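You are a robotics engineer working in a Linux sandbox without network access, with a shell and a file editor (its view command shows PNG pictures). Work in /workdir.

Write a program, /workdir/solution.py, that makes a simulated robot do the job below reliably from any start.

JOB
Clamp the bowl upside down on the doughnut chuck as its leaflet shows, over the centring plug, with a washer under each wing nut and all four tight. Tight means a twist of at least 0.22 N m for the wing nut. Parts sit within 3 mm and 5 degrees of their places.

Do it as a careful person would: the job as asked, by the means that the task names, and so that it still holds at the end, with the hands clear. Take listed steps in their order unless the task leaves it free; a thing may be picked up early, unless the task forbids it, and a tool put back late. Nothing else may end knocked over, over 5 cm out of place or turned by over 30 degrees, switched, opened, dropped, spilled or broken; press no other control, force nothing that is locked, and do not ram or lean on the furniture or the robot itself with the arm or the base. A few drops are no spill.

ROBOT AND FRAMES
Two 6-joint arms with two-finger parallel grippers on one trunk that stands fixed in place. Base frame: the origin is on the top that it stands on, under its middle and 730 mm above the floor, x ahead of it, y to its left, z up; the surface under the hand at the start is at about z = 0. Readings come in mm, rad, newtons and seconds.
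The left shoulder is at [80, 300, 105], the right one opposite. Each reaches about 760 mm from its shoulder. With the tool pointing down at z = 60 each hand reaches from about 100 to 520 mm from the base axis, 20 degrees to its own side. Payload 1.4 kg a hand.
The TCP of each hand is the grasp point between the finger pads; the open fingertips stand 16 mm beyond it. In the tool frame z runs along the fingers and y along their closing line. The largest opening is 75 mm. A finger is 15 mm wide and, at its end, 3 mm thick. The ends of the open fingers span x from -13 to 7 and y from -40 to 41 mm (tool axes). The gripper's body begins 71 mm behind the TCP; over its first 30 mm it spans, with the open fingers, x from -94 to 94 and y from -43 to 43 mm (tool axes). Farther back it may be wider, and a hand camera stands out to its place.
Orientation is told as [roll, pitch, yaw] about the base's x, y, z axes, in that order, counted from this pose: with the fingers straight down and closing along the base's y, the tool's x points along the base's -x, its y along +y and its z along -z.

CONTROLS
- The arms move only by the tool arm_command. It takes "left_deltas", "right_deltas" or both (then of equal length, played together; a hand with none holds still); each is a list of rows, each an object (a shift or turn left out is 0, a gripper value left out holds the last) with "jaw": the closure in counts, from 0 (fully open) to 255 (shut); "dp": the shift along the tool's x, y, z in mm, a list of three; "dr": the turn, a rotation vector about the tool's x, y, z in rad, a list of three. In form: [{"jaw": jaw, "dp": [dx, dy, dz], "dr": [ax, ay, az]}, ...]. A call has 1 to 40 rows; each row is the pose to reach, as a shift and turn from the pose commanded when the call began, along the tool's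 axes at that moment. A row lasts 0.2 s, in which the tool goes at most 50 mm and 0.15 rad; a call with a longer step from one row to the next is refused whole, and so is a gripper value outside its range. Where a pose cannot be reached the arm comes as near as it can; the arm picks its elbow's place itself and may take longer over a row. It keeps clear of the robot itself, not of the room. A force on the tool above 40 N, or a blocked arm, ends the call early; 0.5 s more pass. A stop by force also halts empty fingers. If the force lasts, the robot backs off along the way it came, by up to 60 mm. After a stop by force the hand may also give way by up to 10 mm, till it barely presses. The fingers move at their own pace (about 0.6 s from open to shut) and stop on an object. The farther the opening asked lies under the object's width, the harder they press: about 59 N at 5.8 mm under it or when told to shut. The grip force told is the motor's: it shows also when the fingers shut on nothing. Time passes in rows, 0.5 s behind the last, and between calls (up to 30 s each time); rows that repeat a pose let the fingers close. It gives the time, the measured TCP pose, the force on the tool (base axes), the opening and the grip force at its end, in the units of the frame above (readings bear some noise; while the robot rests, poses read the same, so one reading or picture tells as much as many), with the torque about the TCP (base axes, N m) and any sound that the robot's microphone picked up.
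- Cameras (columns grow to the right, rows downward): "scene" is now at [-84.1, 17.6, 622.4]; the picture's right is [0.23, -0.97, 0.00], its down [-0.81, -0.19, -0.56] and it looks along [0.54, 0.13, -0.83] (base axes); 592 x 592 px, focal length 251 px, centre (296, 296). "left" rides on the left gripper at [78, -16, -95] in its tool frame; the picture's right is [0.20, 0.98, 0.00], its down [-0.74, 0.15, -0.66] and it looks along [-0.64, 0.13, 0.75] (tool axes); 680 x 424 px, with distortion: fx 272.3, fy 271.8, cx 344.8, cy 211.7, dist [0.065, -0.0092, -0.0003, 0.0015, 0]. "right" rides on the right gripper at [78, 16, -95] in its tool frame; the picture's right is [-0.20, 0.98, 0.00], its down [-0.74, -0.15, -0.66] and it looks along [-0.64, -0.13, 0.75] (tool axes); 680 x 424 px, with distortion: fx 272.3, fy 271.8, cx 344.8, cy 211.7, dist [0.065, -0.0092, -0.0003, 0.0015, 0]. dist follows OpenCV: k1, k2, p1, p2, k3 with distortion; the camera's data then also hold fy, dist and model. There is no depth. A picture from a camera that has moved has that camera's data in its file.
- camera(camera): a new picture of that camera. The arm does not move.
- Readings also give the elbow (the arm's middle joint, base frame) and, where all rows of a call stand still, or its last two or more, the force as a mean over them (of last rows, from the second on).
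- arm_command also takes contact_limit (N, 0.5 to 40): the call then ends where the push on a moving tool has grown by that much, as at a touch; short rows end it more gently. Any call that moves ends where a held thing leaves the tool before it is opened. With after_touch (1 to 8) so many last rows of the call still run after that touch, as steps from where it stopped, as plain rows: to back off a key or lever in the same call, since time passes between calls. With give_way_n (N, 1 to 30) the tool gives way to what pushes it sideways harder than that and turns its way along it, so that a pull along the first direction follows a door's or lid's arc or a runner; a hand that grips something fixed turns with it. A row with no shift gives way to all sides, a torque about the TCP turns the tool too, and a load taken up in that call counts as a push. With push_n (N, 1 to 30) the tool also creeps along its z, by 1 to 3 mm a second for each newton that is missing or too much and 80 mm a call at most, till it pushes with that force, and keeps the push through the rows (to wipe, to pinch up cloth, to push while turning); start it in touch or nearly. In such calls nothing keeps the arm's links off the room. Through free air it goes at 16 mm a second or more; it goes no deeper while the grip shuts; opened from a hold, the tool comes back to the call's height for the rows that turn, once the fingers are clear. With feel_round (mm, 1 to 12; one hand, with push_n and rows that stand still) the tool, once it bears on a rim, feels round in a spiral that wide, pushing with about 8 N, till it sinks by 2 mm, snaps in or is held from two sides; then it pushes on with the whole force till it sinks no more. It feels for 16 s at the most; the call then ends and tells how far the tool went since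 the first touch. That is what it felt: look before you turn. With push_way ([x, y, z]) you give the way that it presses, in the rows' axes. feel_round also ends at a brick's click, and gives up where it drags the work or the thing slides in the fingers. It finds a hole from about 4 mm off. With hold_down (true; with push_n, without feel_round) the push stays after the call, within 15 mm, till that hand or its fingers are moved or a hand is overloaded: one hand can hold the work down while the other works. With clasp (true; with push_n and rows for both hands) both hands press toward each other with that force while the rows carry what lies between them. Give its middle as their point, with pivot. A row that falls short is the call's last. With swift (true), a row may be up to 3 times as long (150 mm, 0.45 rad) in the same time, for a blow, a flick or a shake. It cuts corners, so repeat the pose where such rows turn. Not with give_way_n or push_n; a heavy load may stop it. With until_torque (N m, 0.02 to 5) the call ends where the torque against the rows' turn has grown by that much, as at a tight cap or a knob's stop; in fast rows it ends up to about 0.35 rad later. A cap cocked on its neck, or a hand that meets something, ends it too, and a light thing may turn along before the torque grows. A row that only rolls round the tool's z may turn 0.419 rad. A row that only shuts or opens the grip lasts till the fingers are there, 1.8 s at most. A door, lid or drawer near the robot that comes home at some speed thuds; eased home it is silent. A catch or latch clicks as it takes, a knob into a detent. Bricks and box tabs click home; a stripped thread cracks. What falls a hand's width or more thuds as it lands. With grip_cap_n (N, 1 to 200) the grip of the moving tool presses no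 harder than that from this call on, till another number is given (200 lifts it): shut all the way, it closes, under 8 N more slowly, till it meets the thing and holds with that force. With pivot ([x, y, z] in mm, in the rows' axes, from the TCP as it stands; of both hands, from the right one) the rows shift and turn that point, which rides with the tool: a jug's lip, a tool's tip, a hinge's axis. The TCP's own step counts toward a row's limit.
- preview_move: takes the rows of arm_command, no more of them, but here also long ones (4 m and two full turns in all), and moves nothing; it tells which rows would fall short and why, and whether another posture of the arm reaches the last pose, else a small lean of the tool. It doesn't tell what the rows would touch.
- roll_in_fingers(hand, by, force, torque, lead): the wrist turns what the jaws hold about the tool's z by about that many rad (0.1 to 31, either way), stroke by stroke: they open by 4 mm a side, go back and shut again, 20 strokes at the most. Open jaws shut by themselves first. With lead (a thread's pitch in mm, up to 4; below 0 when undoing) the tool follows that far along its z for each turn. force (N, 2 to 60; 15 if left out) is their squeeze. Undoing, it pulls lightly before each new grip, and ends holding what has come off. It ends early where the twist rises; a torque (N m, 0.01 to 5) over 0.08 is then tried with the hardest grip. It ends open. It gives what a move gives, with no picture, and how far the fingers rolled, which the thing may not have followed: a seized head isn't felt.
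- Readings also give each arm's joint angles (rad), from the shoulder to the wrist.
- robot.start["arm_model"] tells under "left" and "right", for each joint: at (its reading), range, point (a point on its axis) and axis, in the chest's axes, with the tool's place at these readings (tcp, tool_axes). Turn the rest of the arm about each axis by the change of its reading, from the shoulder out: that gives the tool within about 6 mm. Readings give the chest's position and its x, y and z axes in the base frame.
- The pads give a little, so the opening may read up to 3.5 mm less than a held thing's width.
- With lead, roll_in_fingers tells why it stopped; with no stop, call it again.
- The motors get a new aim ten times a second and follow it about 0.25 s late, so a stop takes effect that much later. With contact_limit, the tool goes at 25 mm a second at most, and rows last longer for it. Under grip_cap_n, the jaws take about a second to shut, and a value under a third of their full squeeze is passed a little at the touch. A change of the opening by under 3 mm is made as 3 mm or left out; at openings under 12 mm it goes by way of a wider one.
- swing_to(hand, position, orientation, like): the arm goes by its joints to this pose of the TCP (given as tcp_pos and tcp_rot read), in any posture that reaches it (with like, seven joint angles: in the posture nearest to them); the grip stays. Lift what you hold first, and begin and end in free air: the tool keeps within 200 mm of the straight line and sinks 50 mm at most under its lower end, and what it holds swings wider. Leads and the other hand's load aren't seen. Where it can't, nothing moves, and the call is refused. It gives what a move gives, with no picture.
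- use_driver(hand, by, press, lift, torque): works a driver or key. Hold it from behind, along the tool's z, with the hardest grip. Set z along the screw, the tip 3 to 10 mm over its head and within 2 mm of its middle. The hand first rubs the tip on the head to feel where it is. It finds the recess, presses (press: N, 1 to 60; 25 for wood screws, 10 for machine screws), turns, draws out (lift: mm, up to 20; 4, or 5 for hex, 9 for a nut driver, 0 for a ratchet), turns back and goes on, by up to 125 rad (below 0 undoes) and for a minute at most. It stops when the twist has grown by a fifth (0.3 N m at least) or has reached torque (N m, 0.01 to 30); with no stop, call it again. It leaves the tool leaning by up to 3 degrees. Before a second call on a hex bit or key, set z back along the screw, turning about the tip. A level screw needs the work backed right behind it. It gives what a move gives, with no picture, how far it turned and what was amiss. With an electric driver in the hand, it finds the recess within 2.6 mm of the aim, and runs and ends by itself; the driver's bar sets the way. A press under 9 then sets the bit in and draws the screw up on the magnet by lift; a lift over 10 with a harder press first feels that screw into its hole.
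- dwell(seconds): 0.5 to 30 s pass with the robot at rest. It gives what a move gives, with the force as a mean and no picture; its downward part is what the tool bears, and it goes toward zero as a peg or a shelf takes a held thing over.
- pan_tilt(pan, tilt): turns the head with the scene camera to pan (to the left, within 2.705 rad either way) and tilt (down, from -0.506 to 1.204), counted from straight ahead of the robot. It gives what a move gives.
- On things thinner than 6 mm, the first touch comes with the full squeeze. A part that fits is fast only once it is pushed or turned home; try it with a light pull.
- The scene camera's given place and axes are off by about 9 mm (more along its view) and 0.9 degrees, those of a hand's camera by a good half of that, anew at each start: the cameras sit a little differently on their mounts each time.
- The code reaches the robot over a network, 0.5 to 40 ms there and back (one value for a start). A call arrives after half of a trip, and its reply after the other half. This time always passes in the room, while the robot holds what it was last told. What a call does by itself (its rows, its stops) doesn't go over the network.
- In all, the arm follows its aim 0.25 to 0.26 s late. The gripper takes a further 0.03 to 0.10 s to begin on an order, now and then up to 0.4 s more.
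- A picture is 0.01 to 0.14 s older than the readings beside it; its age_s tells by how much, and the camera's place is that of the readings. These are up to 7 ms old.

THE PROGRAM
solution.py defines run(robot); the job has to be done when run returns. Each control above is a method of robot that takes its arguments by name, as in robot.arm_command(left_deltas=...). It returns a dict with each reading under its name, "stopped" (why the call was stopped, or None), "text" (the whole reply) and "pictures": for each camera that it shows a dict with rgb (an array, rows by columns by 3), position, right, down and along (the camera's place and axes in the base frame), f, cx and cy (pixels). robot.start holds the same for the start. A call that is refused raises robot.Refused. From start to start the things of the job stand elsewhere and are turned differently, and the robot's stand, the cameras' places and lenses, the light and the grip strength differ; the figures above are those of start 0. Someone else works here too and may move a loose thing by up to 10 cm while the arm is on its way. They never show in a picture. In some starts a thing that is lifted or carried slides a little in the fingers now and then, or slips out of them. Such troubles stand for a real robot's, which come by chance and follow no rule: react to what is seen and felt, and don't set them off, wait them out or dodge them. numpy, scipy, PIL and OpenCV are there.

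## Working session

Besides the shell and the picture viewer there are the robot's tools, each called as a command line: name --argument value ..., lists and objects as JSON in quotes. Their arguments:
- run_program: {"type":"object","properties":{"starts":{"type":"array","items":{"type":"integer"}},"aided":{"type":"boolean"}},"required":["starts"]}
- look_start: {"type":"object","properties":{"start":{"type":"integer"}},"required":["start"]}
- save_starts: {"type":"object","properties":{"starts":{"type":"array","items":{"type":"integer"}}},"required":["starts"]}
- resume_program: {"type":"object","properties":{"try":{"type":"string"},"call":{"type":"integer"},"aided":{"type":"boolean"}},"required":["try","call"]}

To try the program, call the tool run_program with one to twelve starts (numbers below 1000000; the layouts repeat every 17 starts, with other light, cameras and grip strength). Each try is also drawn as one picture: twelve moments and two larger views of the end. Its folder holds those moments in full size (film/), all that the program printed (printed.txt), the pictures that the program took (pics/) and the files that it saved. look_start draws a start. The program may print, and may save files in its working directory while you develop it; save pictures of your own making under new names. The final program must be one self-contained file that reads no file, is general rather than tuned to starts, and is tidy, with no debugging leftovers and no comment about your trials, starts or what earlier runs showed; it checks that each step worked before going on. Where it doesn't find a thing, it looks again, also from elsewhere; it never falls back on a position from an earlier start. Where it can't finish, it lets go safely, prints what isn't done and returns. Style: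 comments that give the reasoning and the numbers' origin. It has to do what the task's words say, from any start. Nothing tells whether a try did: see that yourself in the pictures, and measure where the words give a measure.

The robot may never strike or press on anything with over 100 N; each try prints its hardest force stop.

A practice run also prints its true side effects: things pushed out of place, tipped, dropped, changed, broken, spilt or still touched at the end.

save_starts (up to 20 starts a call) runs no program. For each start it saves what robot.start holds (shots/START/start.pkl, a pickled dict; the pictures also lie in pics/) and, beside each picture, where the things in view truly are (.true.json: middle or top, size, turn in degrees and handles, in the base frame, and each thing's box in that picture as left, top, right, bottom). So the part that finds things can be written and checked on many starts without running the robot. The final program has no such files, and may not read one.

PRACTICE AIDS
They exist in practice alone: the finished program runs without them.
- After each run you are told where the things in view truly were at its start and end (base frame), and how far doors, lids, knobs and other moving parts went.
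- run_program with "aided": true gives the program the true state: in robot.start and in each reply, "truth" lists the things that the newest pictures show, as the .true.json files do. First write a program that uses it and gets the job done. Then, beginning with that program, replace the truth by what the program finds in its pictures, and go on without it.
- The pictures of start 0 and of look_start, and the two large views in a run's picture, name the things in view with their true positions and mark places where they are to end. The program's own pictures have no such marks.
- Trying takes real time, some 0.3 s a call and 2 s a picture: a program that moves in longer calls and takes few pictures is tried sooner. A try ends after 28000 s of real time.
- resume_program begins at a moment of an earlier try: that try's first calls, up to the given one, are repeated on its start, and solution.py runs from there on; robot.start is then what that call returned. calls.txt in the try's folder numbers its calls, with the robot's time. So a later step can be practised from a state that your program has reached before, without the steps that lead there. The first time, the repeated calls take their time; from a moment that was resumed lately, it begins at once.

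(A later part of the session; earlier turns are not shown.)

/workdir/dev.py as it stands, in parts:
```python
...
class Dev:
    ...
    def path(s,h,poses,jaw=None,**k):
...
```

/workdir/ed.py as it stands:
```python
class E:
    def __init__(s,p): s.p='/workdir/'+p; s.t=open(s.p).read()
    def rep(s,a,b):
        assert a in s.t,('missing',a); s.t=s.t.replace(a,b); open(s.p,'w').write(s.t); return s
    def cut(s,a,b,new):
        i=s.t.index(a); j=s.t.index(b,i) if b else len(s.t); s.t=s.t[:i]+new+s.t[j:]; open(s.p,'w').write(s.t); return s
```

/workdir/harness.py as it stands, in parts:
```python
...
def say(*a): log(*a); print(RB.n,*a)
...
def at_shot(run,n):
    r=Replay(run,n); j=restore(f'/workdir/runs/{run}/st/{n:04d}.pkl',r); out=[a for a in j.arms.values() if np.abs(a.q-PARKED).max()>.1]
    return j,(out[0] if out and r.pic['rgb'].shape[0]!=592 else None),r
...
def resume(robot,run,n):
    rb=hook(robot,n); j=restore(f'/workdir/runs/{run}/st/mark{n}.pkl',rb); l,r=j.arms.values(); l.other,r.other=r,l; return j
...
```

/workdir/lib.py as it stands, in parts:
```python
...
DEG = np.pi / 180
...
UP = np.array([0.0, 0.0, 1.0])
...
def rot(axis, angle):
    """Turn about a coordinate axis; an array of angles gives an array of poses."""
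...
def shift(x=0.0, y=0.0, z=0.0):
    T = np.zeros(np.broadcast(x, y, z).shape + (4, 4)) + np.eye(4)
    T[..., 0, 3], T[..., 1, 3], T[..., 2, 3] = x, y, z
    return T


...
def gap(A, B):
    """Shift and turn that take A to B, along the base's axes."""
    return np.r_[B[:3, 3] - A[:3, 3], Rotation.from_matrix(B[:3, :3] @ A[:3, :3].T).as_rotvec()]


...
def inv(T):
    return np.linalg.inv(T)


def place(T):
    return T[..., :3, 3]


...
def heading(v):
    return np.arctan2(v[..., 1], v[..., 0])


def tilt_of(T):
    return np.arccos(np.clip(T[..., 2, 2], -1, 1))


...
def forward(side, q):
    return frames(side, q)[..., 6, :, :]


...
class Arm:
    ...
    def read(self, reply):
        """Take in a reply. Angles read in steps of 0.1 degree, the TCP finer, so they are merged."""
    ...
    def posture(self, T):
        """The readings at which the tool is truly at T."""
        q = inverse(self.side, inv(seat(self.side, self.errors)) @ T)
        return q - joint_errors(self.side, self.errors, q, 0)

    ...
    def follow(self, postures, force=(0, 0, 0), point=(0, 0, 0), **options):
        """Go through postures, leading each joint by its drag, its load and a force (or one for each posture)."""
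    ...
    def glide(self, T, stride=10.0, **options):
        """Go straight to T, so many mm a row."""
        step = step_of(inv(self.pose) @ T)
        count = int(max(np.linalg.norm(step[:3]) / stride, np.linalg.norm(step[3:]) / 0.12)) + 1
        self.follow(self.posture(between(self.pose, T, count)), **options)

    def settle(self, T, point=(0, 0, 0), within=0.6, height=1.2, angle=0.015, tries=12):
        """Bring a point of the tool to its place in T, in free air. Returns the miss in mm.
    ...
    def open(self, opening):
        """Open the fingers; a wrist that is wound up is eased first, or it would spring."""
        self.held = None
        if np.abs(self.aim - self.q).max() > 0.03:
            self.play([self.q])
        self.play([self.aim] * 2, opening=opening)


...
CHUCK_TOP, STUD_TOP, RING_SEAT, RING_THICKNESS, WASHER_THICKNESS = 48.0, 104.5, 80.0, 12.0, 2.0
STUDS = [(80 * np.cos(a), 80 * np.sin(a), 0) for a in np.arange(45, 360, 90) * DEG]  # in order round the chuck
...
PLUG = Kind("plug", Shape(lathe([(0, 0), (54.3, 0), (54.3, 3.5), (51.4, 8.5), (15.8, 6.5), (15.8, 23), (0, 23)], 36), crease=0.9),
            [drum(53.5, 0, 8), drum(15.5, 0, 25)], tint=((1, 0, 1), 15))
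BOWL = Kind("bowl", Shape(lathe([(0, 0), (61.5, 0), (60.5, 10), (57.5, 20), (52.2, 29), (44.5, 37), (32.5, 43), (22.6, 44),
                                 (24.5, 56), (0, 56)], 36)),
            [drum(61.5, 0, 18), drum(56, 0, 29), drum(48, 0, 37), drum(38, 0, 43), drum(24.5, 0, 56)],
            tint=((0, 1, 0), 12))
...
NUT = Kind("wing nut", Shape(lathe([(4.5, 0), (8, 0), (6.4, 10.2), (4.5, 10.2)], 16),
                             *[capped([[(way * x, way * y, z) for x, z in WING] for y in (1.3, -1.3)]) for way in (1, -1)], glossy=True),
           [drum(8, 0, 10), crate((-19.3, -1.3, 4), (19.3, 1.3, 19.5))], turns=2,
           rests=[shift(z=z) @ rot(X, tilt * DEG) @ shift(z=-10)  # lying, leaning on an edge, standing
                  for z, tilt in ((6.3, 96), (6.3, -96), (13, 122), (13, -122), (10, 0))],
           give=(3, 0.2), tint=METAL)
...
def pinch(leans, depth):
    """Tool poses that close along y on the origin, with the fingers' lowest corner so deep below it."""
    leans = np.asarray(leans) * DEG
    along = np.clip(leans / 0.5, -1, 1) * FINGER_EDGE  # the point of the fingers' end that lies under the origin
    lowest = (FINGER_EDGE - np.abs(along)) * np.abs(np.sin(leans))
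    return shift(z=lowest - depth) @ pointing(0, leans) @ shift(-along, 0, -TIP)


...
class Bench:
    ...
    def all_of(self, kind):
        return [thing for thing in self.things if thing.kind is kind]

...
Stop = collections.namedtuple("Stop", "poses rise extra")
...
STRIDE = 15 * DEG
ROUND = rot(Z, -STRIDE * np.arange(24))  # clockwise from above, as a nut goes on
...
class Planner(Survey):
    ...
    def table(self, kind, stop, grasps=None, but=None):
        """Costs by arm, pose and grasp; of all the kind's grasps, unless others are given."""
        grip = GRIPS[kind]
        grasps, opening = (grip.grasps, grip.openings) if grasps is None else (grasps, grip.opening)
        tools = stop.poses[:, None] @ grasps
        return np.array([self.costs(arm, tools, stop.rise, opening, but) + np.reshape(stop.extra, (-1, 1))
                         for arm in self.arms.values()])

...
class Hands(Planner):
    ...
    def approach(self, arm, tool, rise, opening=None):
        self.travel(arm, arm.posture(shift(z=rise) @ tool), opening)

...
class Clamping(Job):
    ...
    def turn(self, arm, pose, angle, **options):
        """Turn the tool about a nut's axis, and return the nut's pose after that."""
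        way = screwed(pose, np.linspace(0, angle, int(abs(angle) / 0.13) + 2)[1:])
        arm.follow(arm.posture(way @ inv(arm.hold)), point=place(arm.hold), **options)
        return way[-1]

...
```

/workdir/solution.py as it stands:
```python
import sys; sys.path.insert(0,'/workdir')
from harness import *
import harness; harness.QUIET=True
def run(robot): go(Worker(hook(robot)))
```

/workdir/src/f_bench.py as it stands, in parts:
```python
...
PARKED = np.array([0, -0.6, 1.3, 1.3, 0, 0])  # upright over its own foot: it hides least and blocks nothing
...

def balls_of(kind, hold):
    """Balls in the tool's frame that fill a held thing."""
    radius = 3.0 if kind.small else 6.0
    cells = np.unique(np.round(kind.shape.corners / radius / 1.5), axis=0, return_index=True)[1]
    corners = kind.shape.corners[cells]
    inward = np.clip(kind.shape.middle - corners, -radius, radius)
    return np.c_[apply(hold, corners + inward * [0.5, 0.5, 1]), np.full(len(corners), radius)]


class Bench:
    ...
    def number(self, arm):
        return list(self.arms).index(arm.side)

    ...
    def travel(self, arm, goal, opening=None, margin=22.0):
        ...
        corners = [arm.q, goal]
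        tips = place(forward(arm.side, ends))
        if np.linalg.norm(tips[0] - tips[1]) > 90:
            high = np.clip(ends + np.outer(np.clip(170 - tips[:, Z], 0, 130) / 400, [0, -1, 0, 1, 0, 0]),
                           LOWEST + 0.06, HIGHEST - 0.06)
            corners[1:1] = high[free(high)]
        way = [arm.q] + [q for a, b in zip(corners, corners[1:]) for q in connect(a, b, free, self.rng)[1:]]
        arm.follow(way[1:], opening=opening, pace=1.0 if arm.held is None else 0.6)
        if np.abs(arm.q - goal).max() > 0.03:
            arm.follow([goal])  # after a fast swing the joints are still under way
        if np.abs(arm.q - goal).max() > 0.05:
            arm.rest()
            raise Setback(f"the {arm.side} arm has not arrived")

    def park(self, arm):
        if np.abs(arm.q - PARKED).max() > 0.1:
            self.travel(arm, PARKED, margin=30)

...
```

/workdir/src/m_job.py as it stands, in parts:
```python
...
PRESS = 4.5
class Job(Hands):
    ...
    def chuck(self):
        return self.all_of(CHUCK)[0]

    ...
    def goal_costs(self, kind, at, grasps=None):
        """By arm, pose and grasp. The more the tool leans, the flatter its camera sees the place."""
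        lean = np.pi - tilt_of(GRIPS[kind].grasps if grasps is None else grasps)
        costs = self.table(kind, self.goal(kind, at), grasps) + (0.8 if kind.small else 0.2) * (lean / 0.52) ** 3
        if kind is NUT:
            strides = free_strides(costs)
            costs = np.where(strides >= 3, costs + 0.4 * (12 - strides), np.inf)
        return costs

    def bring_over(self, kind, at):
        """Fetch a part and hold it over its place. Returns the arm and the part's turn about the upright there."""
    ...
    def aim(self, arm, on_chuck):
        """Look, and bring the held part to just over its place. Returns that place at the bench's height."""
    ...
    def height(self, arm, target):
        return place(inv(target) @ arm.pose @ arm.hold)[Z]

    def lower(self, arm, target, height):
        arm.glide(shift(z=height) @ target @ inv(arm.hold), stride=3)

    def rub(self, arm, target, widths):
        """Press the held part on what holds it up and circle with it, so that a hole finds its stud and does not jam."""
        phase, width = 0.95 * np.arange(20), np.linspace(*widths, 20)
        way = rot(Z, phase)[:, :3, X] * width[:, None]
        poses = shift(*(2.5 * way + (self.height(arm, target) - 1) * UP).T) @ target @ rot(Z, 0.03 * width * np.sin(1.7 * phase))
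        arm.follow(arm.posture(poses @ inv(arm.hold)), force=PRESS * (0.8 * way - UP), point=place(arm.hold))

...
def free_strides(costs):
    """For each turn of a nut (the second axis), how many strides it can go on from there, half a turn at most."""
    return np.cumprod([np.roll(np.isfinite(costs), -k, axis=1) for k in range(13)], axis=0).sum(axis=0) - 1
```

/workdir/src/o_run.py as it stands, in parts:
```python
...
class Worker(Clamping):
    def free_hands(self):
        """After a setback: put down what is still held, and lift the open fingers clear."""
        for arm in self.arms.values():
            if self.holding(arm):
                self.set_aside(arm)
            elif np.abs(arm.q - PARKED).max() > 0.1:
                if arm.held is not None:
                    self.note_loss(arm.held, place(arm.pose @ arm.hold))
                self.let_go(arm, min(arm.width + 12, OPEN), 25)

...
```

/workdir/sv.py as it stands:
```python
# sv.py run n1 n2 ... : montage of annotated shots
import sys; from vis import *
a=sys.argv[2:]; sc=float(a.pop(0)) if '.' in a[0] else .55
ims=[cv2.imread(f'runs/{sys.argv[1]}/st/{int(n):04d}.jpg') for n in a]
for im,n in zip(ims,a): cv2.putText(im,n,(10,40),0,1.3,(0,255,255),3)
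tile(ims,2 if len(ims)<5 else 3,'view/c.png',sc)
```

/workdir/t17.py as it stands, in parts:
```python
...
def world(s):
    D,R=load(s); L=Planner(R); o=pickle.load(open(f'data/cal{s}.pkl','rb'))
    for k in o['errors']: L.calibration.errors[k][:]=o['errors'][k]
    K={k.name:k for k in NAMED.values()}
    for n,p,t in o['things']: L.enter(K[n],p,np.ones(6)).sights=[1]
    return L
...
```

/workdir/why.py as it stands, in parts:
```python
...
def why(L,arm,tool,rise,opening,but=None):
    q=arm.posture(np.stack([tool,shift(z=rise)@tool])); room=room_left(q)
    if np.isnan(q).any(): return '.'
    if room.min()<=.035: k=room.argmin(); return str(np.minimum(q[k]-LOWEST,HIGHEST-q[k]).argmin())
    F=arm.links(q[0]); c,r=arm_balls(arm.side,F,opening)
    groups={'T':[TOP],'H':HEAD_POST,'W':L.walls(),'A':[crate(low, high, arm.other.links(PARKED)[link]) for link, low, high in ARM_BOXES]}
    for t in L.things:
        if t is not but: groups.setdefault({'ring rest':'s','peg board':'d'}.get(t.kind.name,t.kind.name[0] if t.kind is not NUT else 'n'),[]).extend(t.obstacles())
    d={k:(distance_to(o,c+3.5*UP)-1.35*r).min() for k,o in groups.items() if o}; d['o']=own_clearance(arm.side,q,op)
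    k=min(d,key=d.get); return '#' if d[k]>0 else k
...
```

```bash
cd /workdir; cat > e2.py <<'EOF'
from ed import E
E('src/f_bench.py').rep('''        if np.abs(arm.q - goal).max() > 0.03:
            arm.follow([goal])  # after a fast swing the joints are still under way
        if np.abs(arm.q - goal).max() > 0.05:
''','''        # Near the stretched arm the controller settles on other joint angles, so it is the hand that is checked.
        if (np.abs(gap(*forward(arm.side, np.array([arm.q, goal])))) > np.repeat([20, 0.08], 3)).any():
''').rep('''        if np.abs(arm.q - PARKED).max() > 0.1:
            self.travel''','''        if not parked(arm):
            self.travel''').rep('''def balls_of(kind, hold):''','''def parked(arm):
    return np.abs(arm.q - PARKED).max() < 0.15


def balls_of(kind, hold):''')
E('src/o_run.py').rep('elif np.abs(arm.q - PARKED).max() > 0.1:','elif not parked(arm):')
E('src/m_job.py').rep('(0.8 if kind.small else 0.2) * (lean / 0.52) ** 3','(0.2 if kind in (PLUG, BOWL) else 0.8) * (lean / 0.52) ** 3')
E('harness.py').rep("if np.abs(a.q-PARKED).max()>.1]","if not parked(a)]")
EOF
python3 e2.py; python3 build.py; cat > exp_nut.py <<'EOF'
import sys; sys.path.insert(0,'/workdir')
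from harness import *
def run(robot):
    s=os.getcwd()[-2:]; j=resume(robot,'042_start'+s,{'30':249,'20':224}[s]); rng=np.random.default_rng(1)
    at=STUDS[1 if s=='30' else 0]; arm,on=j.bring_over(NUT,at); say(arm.side,180-tilt_of(arm.pose)/DEG)
    stop=Stop(shift(z=STUD_TOP)@j.chuck.pose@on@ROUND,6,0); n=free_strides(j.table(NUT,stop,inv(arm.hold)[None]))[j.number(arm),0,0]; say('strides',n)
    on=on@rot(Z,-STRIDE*(n-6))  # leave room to undo
    j.approach(arm,shift(z=STUD_TOP)@j.chuck.pose@on@inv(arm.hold),16)
    P=lambda t:(place(inv(t)@arm.pose@arm.hold)-STUD_TOP*UP).round(1)
    for k in range(15):
        t0=j.aim(arm,on); angle=[0,10,20,35,60][k%5]*DEG; off=rng.normal(0,1.2,2)*(k>=5); target=shift(*off)@t0
        if k>=5: above=shift(z=STUD_TOP+4)@target@inv(arm.hold); arm.glide(above); arm.settle(above,place(arm.hold),within=.7,tries=3)
        j.lower(arm,target,STUD_TOP-5); a=P(t0); j.rub(arm,target,(.3,.8)); b=P(t0); j.rub(arm,target,(.8,.1)); c=P(t0)
        pose=shift(z=j.height(arm,target)-1)@target
        if angle: pose=j.turn(arm,pose,angle,force=-PRESS*UP)
        d=P(t0); arm.follow(arm.posture(shift(z=5)@arm.pose),force=4*UP,point=place(arm.hold)); e=P(t0); back=0
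        while P(t0)[2]<d[2]+5 and back<angle+80*DEG:
            pose=j.turn(arm,shift(z=1)@pose,-15*DEG,force=4*UP); back+=15*DEG
        say(f'{angle/DEG:.0f}',off.round(1),a,b,c,d,e,f'back {back/DEG:.0f}',P(t0)[2])
        if P(t0)[2]<d[2]+5: break
        arm.glide(shift(z=STUD_TOP+12)@shift(*place(pose)[:2])@rot(Z,heading(pose[:3,0]))@inv(arm.hold)); arm.glide(shift(z=STUD_TOP+14)@t0@inv(arm.hold))
EOF
cp exp_nut.py solution.py
```

```text
(no output)
```

resume_program --try "042_start30" --call 249 --aided true

```text
start 30: the program crashed; ended at 585 s after 60 calls; force stops 0; side effects: bowl nut is still touched; picture: runs/043_start30/film.png
truly, at the start (base frame, mm): centring plug middle [391.0, -522.0, 13.0], turned -48.0 degrees; turned bowl middle [740.0, -466.0, 28.0], turned 37.0 degrees; plywood clamp ring middle [399.0, 88.0, 6.0], turned -56.0 degrees; steel washer middle [47.0, -152.0, 19.0], turned -21.0 degrees; steel washer middle [99.0, -172.0, 19.0], turned -21.0 degrees; steel washer middle [152.0, -192.0, 19.0], turned -21.0 degrees; steel washer middle [204.0, -212.0, 19.0], turned -21.0 degrees; wing nut middle [309.0, -45.0, 6.0], turned -10.0 degrees; wing nut middle [178.0, 22.0, 6.0], turned 162.0 degrees; wing nut middle [462.0, -105.0, 6.0], turned -178.0 degrees; wing nut middle [289.0, -112.0, 6.0], turned 39.0 degrees; ring rest middle [238.0, 201.0, 8.0], turned -60.0 degrees; long peg board middle [134.0, -159.0, 11.0], turned -21.0 degrees; chuck leaflet middle [773.0, -160.0, 133.0], turned -45.0 degrees
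truly, at the end (base frame, mm): turned bowl middle [489.0, -269.0, 76.0], turned 65.0 degrees; plywood clamp ring middle [489.0, -269.0, 86.0], turned -135.0 degrees; steel washer middle [569.0, -269.0, 94.0], turned 44.0 degrees; steel washer middle [489.0, -348.0, 93.0], turned 179.0 degrees; steel washer middle [408.0, -269.0, 93.0], turned 104.0 degrees; wing nut middle [309.0, -45.0, 6.0], turned -10.0 degrees; wing nut middle [178.0, 22.0, 6.0], turned 162.0 degrees; wing nut middle [414.0, -269.0, 125.0], turned -76.0 degrees; wing nut middle [289.0, -112.0, 6.0], turned 39.0 degrees; long peg board middle [133.0, -160.0, 11.0], turned -21.0 degrees; chuck leaflet middle [773.0, -160.0, 133.0], turned -45.0 degrees; ring rest middle [238.0, 201.0, 8.0], turned -60.0 degrees
283 right 2.3673989873736048
283 strides 12
294 0 [0. 0.] [ 0.1  0.  -1.1] [ 1.7 -0.5 -3.8] [-0.6 -0.5 -4.2] [-0.6 -0.5 -4.2] [-1.6 -3.7  4.5] back 0 4.5
306 10 [ 0. -0.] [-1.3  0.1 -2.1] [ 0.6  0.7 -2.9] [-1.1  0.4 -2.8] [-0.8  0.2 -3.1] [-1.2 -1.2 -1.7] back 15 2.9
309 SETBACK the wing nut has slid too far in the fingers
Traceback (most recent call last):
  File "solution.py", line 11, in run
    t0=j.aim(arm,on); angle=[0,10,20,35,60][k%5]*DEG; off=rng.normal(0,1.2,2)*(k>=5); target=shift(*off)@t0
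  File "/workdir/lib.py", line 1867, in aim
    raise Setback(f"the {arm.held.name} has slid too far in the fingers")
lib.Setback: the wing nut has slid too far in the fingers
```

```bash
cd /workdir; tail -22 runs/043_start30/log.txt | cut -c1-150; python3 sv.py 043_start30 0.45 $(ls runs/043_start30/st | grep jpg | tail -4 | cut -c1-4)
```

```text
277 settle 0.69 in 4
280 settle 0.36 in 2
281 shut 37.8 20.3 [270.14  40.51  20.51] lean 3
283 right 2.3673989873736048
283 strides 12
285 look right chuck 0.51 ring 0.65 bowl 0.63 washe 0.81 washe 0.71 | miss
285 in hand [ 0.01  0.45 -0.13] [-0.33 -0.82  0.48] vs truth [ 0.07 -0.77 -0.44]
290 settle 0.13 in 4
291 lower to 99.5 stays 3.9 [-0.15  0.08 -3.72  0.01]
292 rub (0.3, 0.8) [ 1.68 -0.54 -3.78]
293 rub (0.8, 0.1) [-0.6  -0.54 -4.21]
294 0 [0. 0.] [ 0.1  0.  -1.1] [ 1.7 -0.5 -3.8] [-0.6 -0.5 -4.2] [-0.6 -0.5 -4.2] [-1.6 -3.7  4.5] back 0 4.5
297 look right chuck 0.53 ring 0.61 bowl 0.66 washe 0.85 washe 0.74 | miss
297 in hand [ 0.16  0.3  -0.42] [-0.96 -1.95  0.84] vs truth [ 0.2  -0.98 -1.45]
300 settle 0.55 in 2
301 lower to 99.5 stays 2.9 [-0.03 -0.46 -3.13 -0.03]
302 rub (0.3, 0.8) [ 0.61  0.67 -2.92]
303 rub (0.8, 0.1) [-1.1   0.42 -2.83]
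306 10 [ 0. -0.] [-1.3  0.1 -2.1] [ 0.6  0.7 -2.9] [-1.1  0.4 -2.8] [-0.8  0.2 -3.1] [-1.2 -1.2 -1.7] back 15 2.9
309 look right chuck 0.54 ring 0.63 bowl 0.62 washe 0.72 washe 0.71 | miss
309 in hand [1.7  0.01 0.39] [-0.18 -0.64  0.62] vs truth [ 0.29 -1.09 -0.54]
309 SETBACK the wing nut has slid too far in the fingers
```

View /workdir/view/c.png

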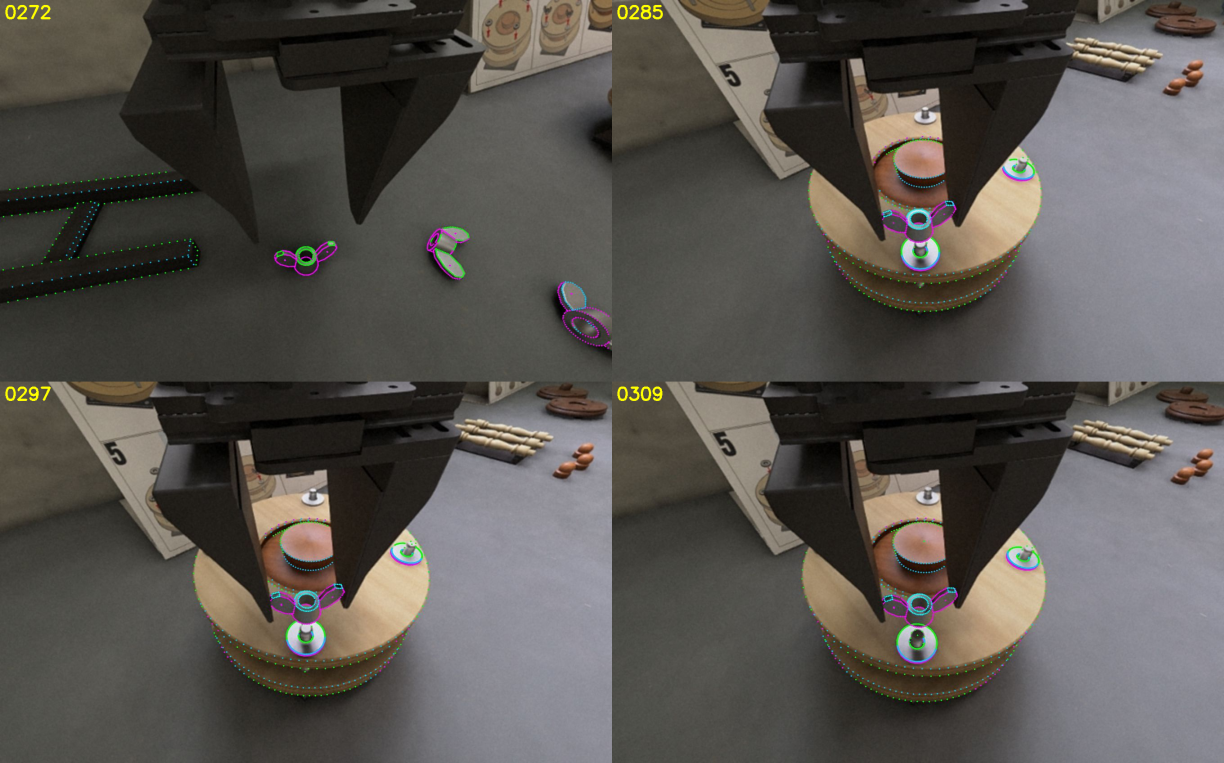

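```bash
cd /workdir; python3 - <<'EOF'
s=open('exp_nut.py').read()
s=s.replace("    P=lambda","    j.costs=lambda *a,**k:np.zeros(1)\n    P=lambda").replace("[0,10,20,35,60][k%5]","[10,20,6,15,0][k%5]").replace("(k>=5)","(k>=3)").replace("if k>=5","if k>=3").replace("range(15)","range(14)")
open('exp_nut.py','w').write(s)
EOF
cp exp_nut.py solution.py
```

```text
(no output)
```

resume_program --try "042_start20" --call 224 --aided true

```text
start 20: the program crashed; ended at 510 s after 10 calls; force stops 0; side effects: bowl nut is still touched; picture: runs/044_start20/film.png
truly, at the start (base frame, mm): centring plug middle [198.0, -36.0, 13.0], turned -139.0 degrees; turned bowl middle [306.0, -425.0, 28.0], turned -10.0 degrees; plywood clamp ring middle [603.0, 261.0, 17.0], turned -151.0 degrees; steel washer middle [314.0, 321.0, 19.0], turned -95.0 degrees; steel washer middle [310.0, 265.0, 19.0], turned -95.0 degrees; steel washer middle [305.0, 210.0, 19.0], turned -95.0 degrees; steel washer middle [300.0, 154.0, 19.0], turned -95.0 degrees; wing nut middle [217.0, 177.0, 6.0], turned 155.0 degrees; wing nut middle [503.0, 81.0, 6.0], turned -175.0 degrees; wing nut middle [356.0, 335.0, 14.0], turned 65.0 degrees; wing nut middle [394.0, 245.0, 10.0], turned -97.0 degrees; long peg board middle [331.0, 235.0, 11.0], turned -95.0 degrees; chuck leaflet middle [608.0, -266.0, 133.0], turned -91.0 degrees; ring rest middle [584.0, 328.0, 8.0], turned -121.0 degrees; turned spindle middle [413.0, -700.0, 21.0], turned -90.0 degrees; acorn finial middle [267.0, -686.0, 13.0], turned -90.0 degrees
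truly, at the end (base frame, mm): turned bowl middle [354.0, -136.0, 76.0], turned 50.0 degrees; plywood clamp ring middle [355.0, -135.0, 86.0], turned 180.0 degrees; steel washer middle [412.0, -191.0, 93.0], turned -135.0 degrees; steel washer middle [299.0, -191.0, 96.0], turned -136.0 degrees; steel washer middle [299.0, -78.0, 94.0], turned 105.0 degrees; wing nut middle [217.0, 177.0, 6.0], turned 155.0 degrees; wing nut middle [503.0, 81.0, 6.0], turned -175.0 degrees; wing nut middle [355.0, 334.0, 14.0], turned 65.0 degrees; wing nut middle [298.0, -81.0, 129.0], turned -120.0 degrees; long peg board middle [331.0, 235.0, 11.0], turned -95.0 degrees; chuck leaflet middle [608.0, -266.0, 133.0], turned -91.0 degrees
233 left 25.081392375058158
233 strides 8
Traceback (most recent call last):
  File "solution.py", line 12, in run
    t0=j.aim(arm,on); angle=[10,20,6,15,0][k%5]*DEG; off=rng.normal(0,1.2,2)*(k>=3); target=shift(*off)@t0
  File "/workdir/lib.py", line 1862, in aim
    shot = self.look_in_hand(arm)
  File "/workdir/harness.py", line 43, in g
    r=f(s,*a,**k)
  File "/workdir/lib.py", line 1748, in look_in_hand
    shot = self.look(arm)
  File "/workdir/harness.py", line 43, in g
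    r=f(s,*a,**k)
  File "/workdir/lib.py", line 1390, in look
    shot = self.shoot(arm)
  File "/workdir/harness.py", line 42, in g
    if before: before(s,*a,**k)
               ~~~~~~^^^^^^^^^^
  File "/workdir/harness.py", line 58, in preshoot
    def preshoot(s,arm=None): pickle.dump(None,io.BytesIO()); save(s,'st/tmp.pkl')
                                                              ~~~~^^^^^^^^^^^^^^^^
  File "/workdir/harness.py", line 29, in save
    with open(path,'wb') as f: Pk(f).dump(job)
                               ~~~~~~~~~~^^^^^
AttributeError: Can't get local object 'run.<locals>.<lambda>'
```

```bash
cd /workdir; sed -i 's/    j.costs=lambda \*a,\*\*k:np.zeros(1)/    Planner.costs=lambda *a,**k:np.zeros(1)/' exp_nut.py; cp exp_nut.py solution.py
```

```text
(no output)
```

resume_program --try "042_start20" --call 224 --aided true

```text
start 20: the program crashed; ended at 583 s after 68 calls; force stops 0; side effects: bowl nut is still touched; picture: runs/045_start20/film.png
truly, at the start (base frame, mm): centring plug middle [198.0, -36.0, 13.0], turned -139.0 degrees; turned bowl middle [306.0, -425.0, 28.0], turned -10.0 degrees; plywood clamp ring middle [603.0, 261.0, 17.0], turned -151.0 degrees; steel washer middle [314.0, 321.0, 19.0], turned -95.0 degrees; steel washer middle [310.0, 265.0, 19.0], turned -95.0 degrees; steel washer middle [305.0, 210.0, 19.0], turned -95.0 degrees; steel washer middle [300.0, 154.0, 19.0], turned -95.0 degrees; wing nut middle [217.0, 177.0, 6.0], turned 155.0 degrees; wing nut middle [503.0, 81.0, 6.0], turned -175.0 degrees; wing nut middle [356.0, 335.0, 14.0], turned 65.0 degrees; wing nut middle [394.0, 245.0, 10.0], turned -97.0 degrees; long peg board middle [331.0, 235.0, 11.0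], turned -95.0 degrees; chuck leaflet middle [608.0, -266.0, 133.0], turned -91.0 degrees; ring rest middle [584.0, 328.0, 8.0], turned -121.0 degrees; turned spindle middle [413.0, -700.0, 21.0], turned -90.0 degrees; acorn finial middle [267.0, -686.0, 13.0], turned -90.0 degrees
truly, at the end (base frame, mm): turned bowl middle [354.0, -136.0, 76.0], turned 50.0 degrees; plywood clamp ring middle [355.0, -135.0, 86.0], turned 180.0 degrees; steel washer middle [411.0, -79.0, 91.0], turned -105.0 degrees; steel washer middle [412.0, -191.0, 93.0], turned -135.0 degrees; steel washer middle [299.0, -191.0, 96.0], turned -136.0 degrees; steel washer middle [299.0, -78.0, 94.0], turned 105.0 degrees; wing nut middle [217.0, 177.0, 6.0], turned 155.0 degrees; wing nut middle [503.0, 81.0, 6.0], turned -175.0 degrees; wing nut middle [298.0, -78.0, 112.0], turned 153.0 degrees; long peg board middle [331.0, 235.0, 11.0], turned -95.0 degrees; chuck leaflet middle [608.0, -266.0, 133.0], turned -91.0 degrees
235 left 25.096138466212153
235 strides 8
246 10 [0. 0.] [ 0.7  1.  -2. ] [ 0.4  1.5 -2.9] [-0.1  1.  -3.7] [ 0.9  0.5 -3.7] [ 1.6  0.6 -1.8] back 15 11.2
265 20 [ 0. -0.] [-0.2  0.3 -2.9] [-0.5  1.1 -3.9] [-0.9  0.3 -4.3] [-0.1  0.1 -4.2] [ 0.4  0.5 -2.8] back 30 11.4
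282 6 [0. 0.] [ 0.6 -0.1 -3.6] [ 0.5  0.6 -4.9] [-0.5  0.2 -5. ] [ 0.9 -0.6 -5.1] [ 1.3  0.  -3.6] back 15 5.8
292 SETBACK the left arm stopped short (stopped in row 3 (left hand): the held thing left the tool; th
Traceback (most recent call last):
  File "solution.py", line 14, in run
    j.lower(arm,target,STUD_TOP-5); a=P(t0); j.rub(arm,target,(.3,.8)); b=P(t0); j.rub(arm,target,(.8,.1)); c=P(t0)
    ~~~~~~~^^^^^^^^^^^^^^^^^^^^^^^
  File "/workdir/harness.py", line 43, in g
    r=f(s,*a,**k)
  File "/workdir/lib.py", line 1876, in lower
    arm.glide(shift(z=height) @ target @ inv(arm.hold), stride=3)
    ~~~~~~~~~^^^^^^^^^^^^^^^^^^^^^^^^^^^^^^^^^^^^^^^^^^^^^^^^^^^^
  File "/workdir/lib.py", line 592, in glide
    self.follow(self.posture(between(self.pose, T, count)), **options)
    ~~~~~~~~~~~^^^^^^^^^^^^^^^^^^^^^^^^^^^^^^^^^^^^^^^^^^^^^^^^^^^^^^^
  File "/workdir/lib.py", line 586, in follow
    self.play(aims, **options)
    ~~~~~~~~~^^^^^^^^^^^^^^^^^
  File "/workdir/harness.py", line 43, in g
    r=f(s,*a,**k)
  File "/workdir/lib.py", line 565, in play
    raise Setback(f"the {self.side} arm stopped short ({reply['stopped'] or 'out of reach'})")
lib.Setback: the left arm stopped short (stopped in row 3 (left hand): the held thing left the tool; the commanded pose is now the measured one)
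```

```bash
cd /workdir; grep -e "in hand" -e " > " -e shut runs/045_start20/log.txt | cut -c1-150; python3 sv.py 045_start20 0.45 $(ls runs/045_start20/st | grep jpg | tail -4 | cut -c1-4); tail -3 runs/045_start20/calls.txt | cut -c1-300; grep "in hand" runs/042_start20/log.txt | sed -n 8,9p
```

```text
233 shut 37.8 22.3 [389.12 245.8   20.63] lean 25
237 in hand [-0.98 -0.36  0.28] [ 0.   -0.68  0.13] vs truth [-0.18  0.27 -0.54]
249 in hand [1.12 0.12 0.22] [-0.06 -0.55  0.13] vs truth [ 0.53  0.03 -0.73]
268 in hand [ 0.47 -0.    0.27] [-0.12 -0.67  0.49] vs truth [ 1.7   0.54 -0.79]
285 in hand [0.11 0.28 0.16] [-0.47 -1.84  1.1 ] vs truth [ 1.39  0.4  -1.1 ]
292   > ['stopped in row 3 (left hand): the held thing left the tool; the commanded pose is now the measured one'] [1.007, 0.525, 0.0, 1.161, 1.091, 1
290 579.5 s arm_command
291 580.2 s arm_command
292 582.5 s arm_command
236 in hand [-0.59 -0.31  0.53] [ 0.23  0.14 -0.06] vs truth [-0.38  0.43 -0.03]
243 in hand [-0.24 -0.46  0.82] [ 0.99 -0.75 -0.24] vs truth [ 0.57  0.67 -1.32]
```

View /workdir/view/c.png

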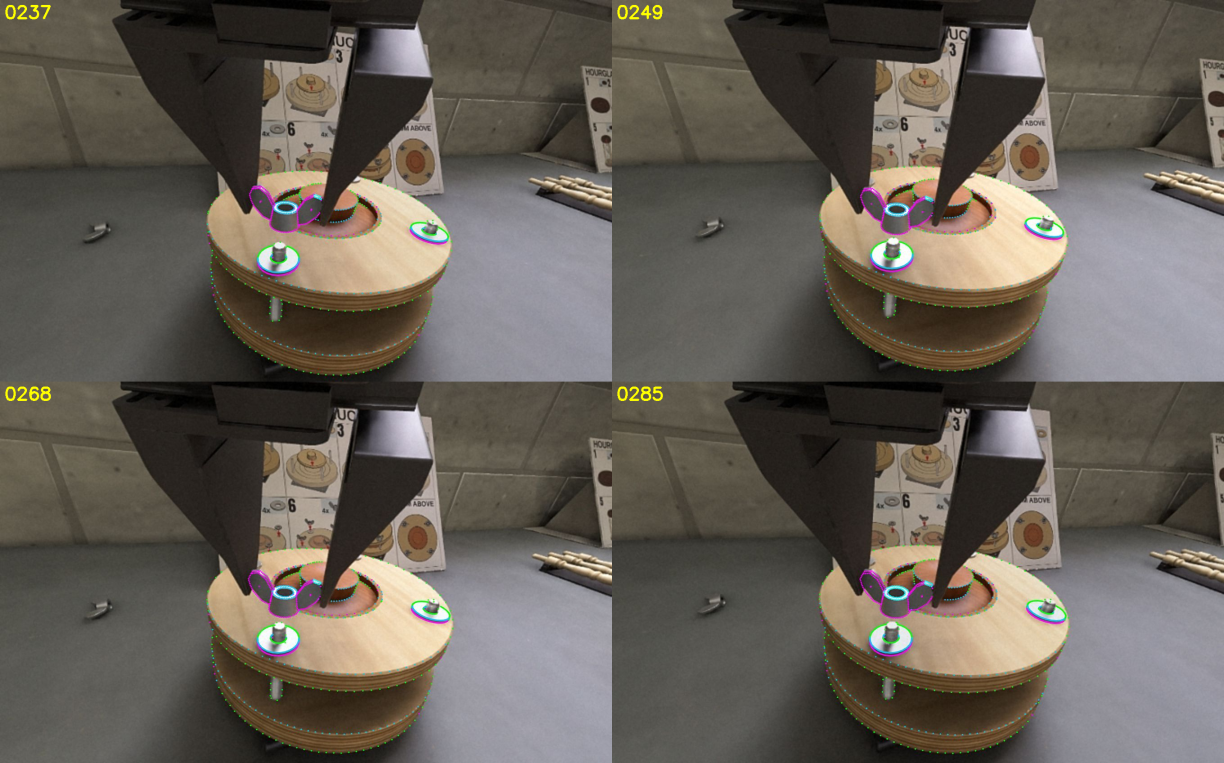

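```bash
cd /workdir; export OMP_NUM_THREADS=1; sed -i "s/own_clearance(arm.side,q,op)/own_clearance(arm.side,q[0],opening)/" why.py; python3 why.py 17 | awk 'NF<4 || /#/ || /\[/' ; python3 why.py 22 '[1,2]'
```

```text
[578.24 110.81 100.  ]
-27.5 5555...................................555555555 ................................................
-20.0 555......................................5555555 ................................................
-12.5 ................................................ ................................................
 -5.0 ................................................ ................................................
  2.5 ................................................ ................................................
 10.0 ................................................ ................................................
 17.5 ................................................ ................................................
 25.0 ................................................ ................................................
 32.5 ................................................ ................................................
 40.0 .................##########..................... ................................................
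 47.5 ...............#############2................... ................................................
 55.0 ..............###############2.................. .............................2..................
 62.5 .............2################.................. .........................#########..............
 70.0 .............##################................. ........................###########.............
 77.5 .............l#################................. .......................############c............
 85.0 ............lll#######nn#######................. ......................##nn########ccc...........
[578.59  -2.33 100.  ]
-27.5 .........................................5555555 .5555555........................................
-20.0 ................................................ ................................................
-12.5 ................................................ ................................................
 -5.0 ................................................ ................................................
  2.5 ................................................ ................................................
 10.0 ................................................ ................................................
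 17.5 ................................................ ................................................
 25.0 ................................................ ................................................
 32.5 ................................................ ................................................
 40.0 ................................................ ................................................
 47.5 .................#######........................ ........................#########...............
 55.0 ...............###########...................... ......................2###########2.............
 62.5 ..............#############..................... .....................###############............
 70.0 .............r##############.................... .....................###############............
 77.5 ............cc###############................... ....................#################...........
 85.0 ...........cccc##############................... ...................###################..........
[691.72  -1.98 100.  ]
-27.5 ................................................ ................................................
-20.0 ................................................ ................................................
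-12.5 ................................................ ................................................
 -5.0 ................................................ ................................................
  2.5 ................................................ ................................................
 10.0 ................................................ ................................................
 17.5 ................................................ ................................................
 25.0 ................................................ ................................................
 32.5 ................................................ ................................................
 40.0 ................................................ ................................................
 47.5 ................................................ ................................................
 55.0 ................................................ ................................................
 62.5 ................................................ ................................................
 70.0 ..................brrrrr........................ ........................rrr#####................
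 77.5 ................bbbbbrrrcc...................... .......................rrccc#####...............
 85.0 ...............cccccccccccc..................... ......................ccccccc#####..............
[691.38 111.16 100.  ]
-27.5 ................................................ ................................................
-20.0 ................................................ ................................................
-12.5 ................................................ ................................................
 -5.0 ................................................ ................................................
  2.5 ................................................ ................................................
 10.0 ................................................ ................................................
 17.5 ................................................ ................................................
 25.0 ................................................ ................................................
 32.5 ................................................ ................................................
 40.0 ................................................ ................................................
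 47.5 ................................................ ................................................
 55.0 ................................................ ................................................
 62.5 ..................####rrrr2..................... ................................................
 70.0 .................#####rrrrrr.................... ................................................
 77.5 ...............2#####cccrrrbb................... ................................................
 85.0 ...............l####cccccccccc.................. ..........................cccccc................
[ 261.57 -328.85  100.  ]
[ 148.43 -328.69  100.  ]
-27.5 ................................................ 333333333333333333333333333333333333333333333333
-20.0 ................................................ 333333333333333333333333333333333333333333333333
-12.5 ................................................ 333333333333333333333333333333333333333333333555
 -5.0 ................................................ 533333333333333333333333333333333333333333355555
  2.5 ................................................ 553333333333333333333333333333333333333333555555
 10.0 ................................................ 555333333333333333333333333333333333333335555555
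 17.5 ................................................ 5555333333333333333#oooooo#333333333333555555555
 25.0 ................................................ 555553333333333333##oooooo#333333333335555555555
 32.5 ................................................ 5555553333333333333##oooo#3333333333555555555555
 40.0 ................................................ 555555553333333333333ooo333333333335555555555555
 47.5 ................................................ 555555555333333333333333333333333555555555555555
 55.0 .........##AAAAAAA.............................. 555555555553333333333355333333555555555555555555
 62.5 .......####AAAAAAAA............................. 555555555555555333333555555555555555555555555555
 70.0 ......#####AAAAAAAAA............................ 555555555555555555555555555555555555555555555555
 77.5 .....######AAAAAAAAAA........................... 555555555555555555555555555555555555555555555555
 85.0 .....######AAAAAAAAAHA.......................... 555555555555555555555555555555555555555555555555
[ 148.27 -441.83  100.  ]
-27.5 ................................................ 33333333333333333333333333333333333#o5555555oo##
-20.0 ................................................ 33333333333333333333333333333333333#555555555###
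-12.5 ................................................ 333333333333333333333333333333333335555555555533
 -5.0 ................................................ 333333333333333333333333333333333335555555555533
  2.5 ................................................ 3333333####################333333355555555555553
 10.0 ................................................ 3333333#####################33333555555555555553
 17.5 ................................................ 3333333####################333333555555555555555
 25.0 ................................................ 33333333###################333335555555555555555
 32.5 ................................................ 53333333########ooo#######3333355555555555555555
 40.0 ................................................ 533333333######ooooo#####33333555555555555555555
 47.5 ................................................ 5533333333####ooooooo###333335555555555555555555
 55.0 ................................................ 55553333333rrrooooooo##3333555555555555555555555
 62.5 ................................................ 5555553333333rooo1ooo333355555555555555555555555
 70.0 ................................................ 555555555333333o11o33335555555555555555555555555
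 77.5 ...........rAAA................................. 555555555555333333335555555555555555555555555555
 85.0 .........ccccAAAA............................... 555555555555555555555555555555555555555555555555
[ 261.41 -441.99  100.  ]
```

```bash
cd /workdir; for s in 26 30; do grep -e " drive" -e "MARK next 1[0-6]" runs/042_start$s/log.txt | cut -c1-110; done; grep "drive" runs/042_start20/log.txt | tail -22 | cut -c1-100
```

```text
252 MARK next 10 after fitting washer 4 robot 555s cpu 3s
327 drive 0 1610 -> 1610 False z 94.6 yaw 31 seen 1 (106.0, 31.0)
327 MARK next 11 after fitting wing nut 1 robot 751s cpu 10s
407 drive 1 1543 -> 1543 False z 95.2 yaw 78 seen 1 (106.0, 78.0)
407 MARK next 12 after fitting wing nut 2 robot 950s cpu 11s
508 drive 2 1403 -> 1403 False z 95.5 yaw -112 seen 1 (106.0, -112.0)
508 MARK next 13 after fitting wing nut 3 robot 1171s cpu 17s
658 drive 3 1449 -> 1458 False z 95.4 yaw -139 seen 1 (106.0, 41.0)
658 MARK next 14 after fitting wing nut 4 robot 1464s cpu 22s
692 drive 0 180 -> 180 False z 94.5 yaw -158 seen 1 (105.0, -158.0)
717 drive 2 180 -> 180 False z 95.1 yaw 76 seen 1 (106.0, 77.0)
741 drive 1 180 -> 180 False z 94.7 yaw -102 seen 1 (105.0, -102.0)
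785 drive 3 180 -> 180 False z 94.7 yaw 33 seen 1 (106.0, -159.0)
820 drive 0 180 -> 180 False z 93.6 yaw 19 seen 1 (104.0, 7.0)
845 drive 2 180 -> 180 False z 94.4 yaw -98 seen 1 (105.0, -97.0)
869 drive 1 180 -> 180 False z 94.0 yaw 76 seen 1 (105.0, 76.0)
913 drive 3 180 -> 180 False z 93.9 yaw -148 seen 1 (105.0, 22.0)
949 drive 0 180 -> 180 False z 92.9 yaw -174 seen 1 (104.0, -175.0)
975 drive 2 180 -> 95 True z 94.2 yaw 174 seen 1 (105.0, 174.0)
1003 drive 1 180 -> 180 False z 93.5 yaw -96 seen 1 (104.0, -96.0)
1059 drive 3 180 -> 180 False z 93.2 yaw 39 seen 1 (104.0, -141.0)
1088 drive 0 180 -> 63 True z 92.8 yaw 128 seen 1 (104.0, 128.0)
1101 drive 2 180 -> 7 True z 94.2 yaw 172 seen 1 (105.0, 172.0)
1113 drive 1 180 -> 11 True z 93.5 yaw -102 seen 1 (104.0, -101.0)
1131 drive 3 180 -> 27 True z 93.4 yaw 12 seen 1 (104.0, -157.0)
1143 drive 0 180 -> 7 True z 92.8 yaw 125 seen 1 (104.0, 126.0)
1157 drive 2 180 -> 7 True z 94.2 yaw 170 seen 1 (105.0, 170.0)
1170 drive 1 180 -> 7 True z 93.7 yaw -104 seen 1 (104.0, -103.0)
1170 MARK next 15 after tightening the wing nuts robot 2131s cpu 67s
1171 MARK next 16 after taking the hands away robot 2136s cpu 0s
249 MARK next 10 after fitting washer 4 robot 482s cpu 3s
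366 drive 0 1392 -> 1392 False z 95.6 yaw -81 seen 1 (107.0, -79.0)
366 MARK next 11 after fitting wing nut 1 robot 719s cpu 12s
487 drive 1 1470 -> 1470 False z 95.5 yaw 167 seen 1 (106.0, 167.0)
487 MARK next 12 after fitting wing nut 2 robot 964s cpu 12s
586 drive 2 1531 -> 1531 False z 94.9 yaw 110 seen 1 (106.0, -64.0)
586 MARK next 13 after fitting wing nut 3 robot 1189s cpu 11s
698 drive 3 1471 -> 1471 False z 95.3 yaw -159 seen 1 (106.0, 21.0)
698 MARK next 14 after fitting wing nut 4 robot 1428s cpu 14s
732 drive 0 180 -> 180 False z 94.9 yaw 102 seen 1 (106.0, 102.0)
756 drive 2 180 -> 180 False z 94.1 yaw -71 seen 1 (105.0, 111.0)
779 drive 1 180 -> 180 False z 94.6 yaw -8 seen 1 (105.0, -8.0)
821 drive 3 180 -> 180 False z 94.6 yaw 23 seen 1 (106.0, -157.0)
852 drive 0 180 -> 180 False z 94.0 yaw -82 seen 1 (105.0, -83.0)
877 drive 2 180 -> 180 False z 93.6 yaw 109 seen 1 (105.0, -69.0)
905 drive 1 180 -> 180 False z 94.0 yaw 176 seen 1 (105.0, 176.0)
944 drive 3 180 -> 180 False z 94.0 yaw -162 seen 1 (105.0, 18.0)
974 drive 0 180 -> 180 False z 93.7 yaw 92 seen 1 (105.0, 91.0)
1001 drive 2 180 -> 180 False z 93.1 yaw -68 seen 1 (104.0, 117.0)
1064 drive 1 180 -> 180 False z 93.5 yaw -10 seen 1 (104.0, -11.0)
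1106 drive 3 180 -> 180 False z 93.3 yaw 21 seen 1 (105.0, -150.0)
1183 drive 0 180 -> 183 False z 93.1 yaw -85 seen 1 (104.0, -76.0)
1203 drive 2 180 -> 48 True z 93.0 yaw -92 seen 1 (104.0, 102.0)
1227 drive 1 180 -> 130 True z 93.0 yaw -141 seen 1 (104.0, -131.0)
1245 drive 3 180 -> 35 True z 93.0 yaw -4 seen 1 (105.0, 176.0)
1258 drive 0 180 -> 3 True z 93.2 yaw -84 seen 1 (104.0, -78.0)
1267 drive 2 180 -> 14 True z 93.1 yaw -103 seen 1 (104.0, 88.0)
1276 drive 1 180 -> -1 True z 93.2 yaw -135 seen 1 (104.0, -135.0)
1276 MARK next 15 after tightening the wing nuts robot 2206s cpu 62s
1279 MARK next 16 after taking the hands away robot 2212s cpu 0s
345 drive 1 1592 -> 1592 False z 95.2 yaw 32 seen 1 (106.0, 32.0)
430 drive 2 1449 -> 1449 False z 95.7 yaw -172 seen 1 (106.0, 8.0)
598 drive 3 1798 -> 1798 False z 94.6 yaw -134 seen 1 (105.0, 57.0)
783 drive 0 1635 -> 1635 False z 95.0 yaw 21 seen 1 (106.0, -159.0)
816 drive 0 180 -> 180 False z 94.1 yaw -160 seen 1 (105.0, 8.0)
844 drive 2 180 -> 180 False z 95.1 yaw 7 seen 1 (106.0, -165.0)
867 drive 1 180 -> 180 False z 94.5 yaw -150 seen 1 (105.0, -150.0)
910 drive 3 180 -> 180 False z 94.0 yaw 48 seen 1 (104.0, -132.0)
944 drive 0 180 -> 180 False z 93.6 yaw 18 seen 1 (104.0, -173.0)
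990 drive 2 180 -> 180 False z 94.5 yaw -164 seen 1 (105.0, 24.0)
1014 drive 1 180 -> 180 False z 94.0 yaw 30 seen 1 (104.0, 29.0)
1075 drive 3 180 -> 154 True z 93.3 yaw -104 seen 1 (104.0, 77.0)
1116 drive 0 180 -> 180 False z 93.3 yaw -170 seen 1 (104.0, 10.0)
1139 drive 2 180 -> 97 True z 93.9 yaw 109 seen 1 (105.0, -71.0)
1163 drive 1 180 -> 55 True z 93.8 yaw -21 seen 1 (104.0, -20.0)
1176 drive 3 180 -> 11 True z 93.7 yaw -112 seen 1 (104.0, 69.0)
1198 drive 0 180 -> 39 True z 92.9 yaw 151 seen 1 (104.0, -19.0)
1217 drive 2 180 -> 31 True z 94.1 yaw 80 seen 1 (105.0, -89.0)
1232 drive 1 180 -> 23 True z 93.6 yaw -39 seen 1 (104.0, -39.0)
1246 drive 3 180 -> 15 True z 93.4 yaw -125 seen 1 (104.0, 65.0)
1256 drive 0 180 -> -1 True z 92.8 yaw 151 seen 1 (104.0, -19.0)
1268 drive 2 180 -> 3 True z 94.1 yaw 86 seen 1 (105.0, -94.0)
```

```bash
cd /workdir; export OMP_NUM_THREADS=1; cat > why2.py <<'EOF'
from why import *
s=int(sys.argv[1]); L=world(s); C=L.all_of(CHUCK)[0].pose
for t in L.things: print(t.kind.name,place(t.pose).round(),round(heading(t.pose[:3,0])/DEG),end='; ')
print()
for kind,g in ((PLUG,lambda l:shift(z=18)@pinch([l],7.5)[0]),(BOWL,lambda l:shift(z=52)@pinch([l],6.5)[0])):
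    t=L.all_of(kind)[0]
    for name,P,rise in (('src',shift(*place(t.pose)),40),('goal',shift(*place(C)[:2],47),73)):
        print(kind.name,name)
        for lean in LEANS[6:]:
            r=[''.join(why(L,a,P@rot(Z,y*DEG)@g(lean),rise,GRIPS[kind].opening,t) for y in np.arange(-105,105,7.5)) for a in L.arms.values()]
            if set(''.join(r))!={'.'}: print(f'{lean:5.1f}',*r)
EOF
python3 why2.py 17; python3 why2.py 32
```

```text
chuck [635.  54.  -0.] 90; plug [ 771. -101.    1.] 104; bowl [768. 137.  -0.] 145; ring [303. 238.  12.] -10; washer [117. -44.  18.] 7; washer [173. -37.  18.] 7; washer [229. -31.  18.] 7; washer [284. -24.  18.] 7; wing nut [391. -67.   7.] -86; wing nut [455. 113.   7.] -150; wing nut [320. -50.   7.] 115; wing nut [ 164. -119.    8.] -161; ring rest [222. 262.   0.] -8; peg board [198. -10.   0.] 7; leaflet [760. 334.   0.] 0; 
plug src
 70.0 ............................ ...............TTT2.........
 77.5 ............................ .............TTTTTTT........
 85.0 ............................ ............TTTTTTTTT.......
plug goal
 55.0 .......####ccccc............ ............................
 62.5 .....cccccccccccc........... ...............ccccccc......
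 70.0 ....cccccccccccccc.......... .............2cccccccccc....
 77.5 ....cTTTcTTTcTTTcTT......... ............cTTTcTTTcTTTc...
 85.0 ...TTTTTTTTTTTTTTTTT........ ............TTTTTTTTTTTTTT..
bowl src
 70.0 ..........2cccc............. ............................
 77.5 .........TTTTTccc........... ............................
 85.0 ........TTTTTTTTTT.......... ............................
bowl goal
 55.0 ........######2............. ............................
 62.5 ......###########........... .................###2.......
 70.0 .....#############.......... ..............#########.....
 77.5 ....###############......... .............############...
 85.0 ...ccccccccccccccccc........ ............cccccccccccccc..
chuck [635.  55.  -0.] 0; plug [ 603. -106.    0.] 6; bowl [795. 123.   0.] -153; ring [413. 339.   8.] 2; washer [100. -48.  18.] -2; washer [156. -50.  18.] -2; washer [212. -52.  18.] -2; washer [268. -54.  18.] -2; wing nut [325. -55.   6.] 118; wing nut [ 256. -139.    7.] 136; wing nut [396. -38.   8.] -152; wing nut [119.  72.   7.] 37; ring rest [278. 259.   0.] -7; peg board [185. -27.   0.] -2; leaflet [760. 334.   0.] 0; 
plug src
 32.5 ............................ ..............######........
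 40.0 ............................ ...........############.....
 47.5 ............................ ..........##############2...
 55.0 ......TTTTTTT............... .........TTTTTTTTTTTTTTTT...
 62.5 ....cTTTTTTTTTT............. ........TTTTTTTTTTTTTTTTTT..
 70.0 ...TTTTTTTTTTTTT............ ........TTTTTTTTTTTTTTTTTT..
 77.5 ...TTTTTTTTTTTTTT........... ........TTTTTTTTTTTTTTTTTT..
 85.0 ..TTTTTTTTTTTTTTT........... ........TTTTTTTTTTTTTTTTTT..
plug goal
 47.5 .........2###............... ............................
 55.0 ......#####ccccc............ ............................
 62.5 .....ccccccccccccc.......... ...............ccccccc......
 70.0 ....ccccccccccccccc......... .............2cccccccccc....
 77.5 ...TcTTTcTTTcTTTcTT......... ............cTTTcTTTcTTTc...
 85.0 ...TTTTTTTTTTTTTTTTT........ ...........2TTTTTTTTTTTTTT..
bowl src
 77.5 ...........TTcc............. ............................
 85.0 .........TTTTTTT............ ............................
bowl goal
 55.0 ........#######............. ............................
 62.5 ......###########........... .................###2.......
 70.0 .....#############.......... ..............#########.....
 77.5 ....###############......... .............###########....
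 85.0 ...ccccccccccccccccc........ ............cccccccccccpp...
```

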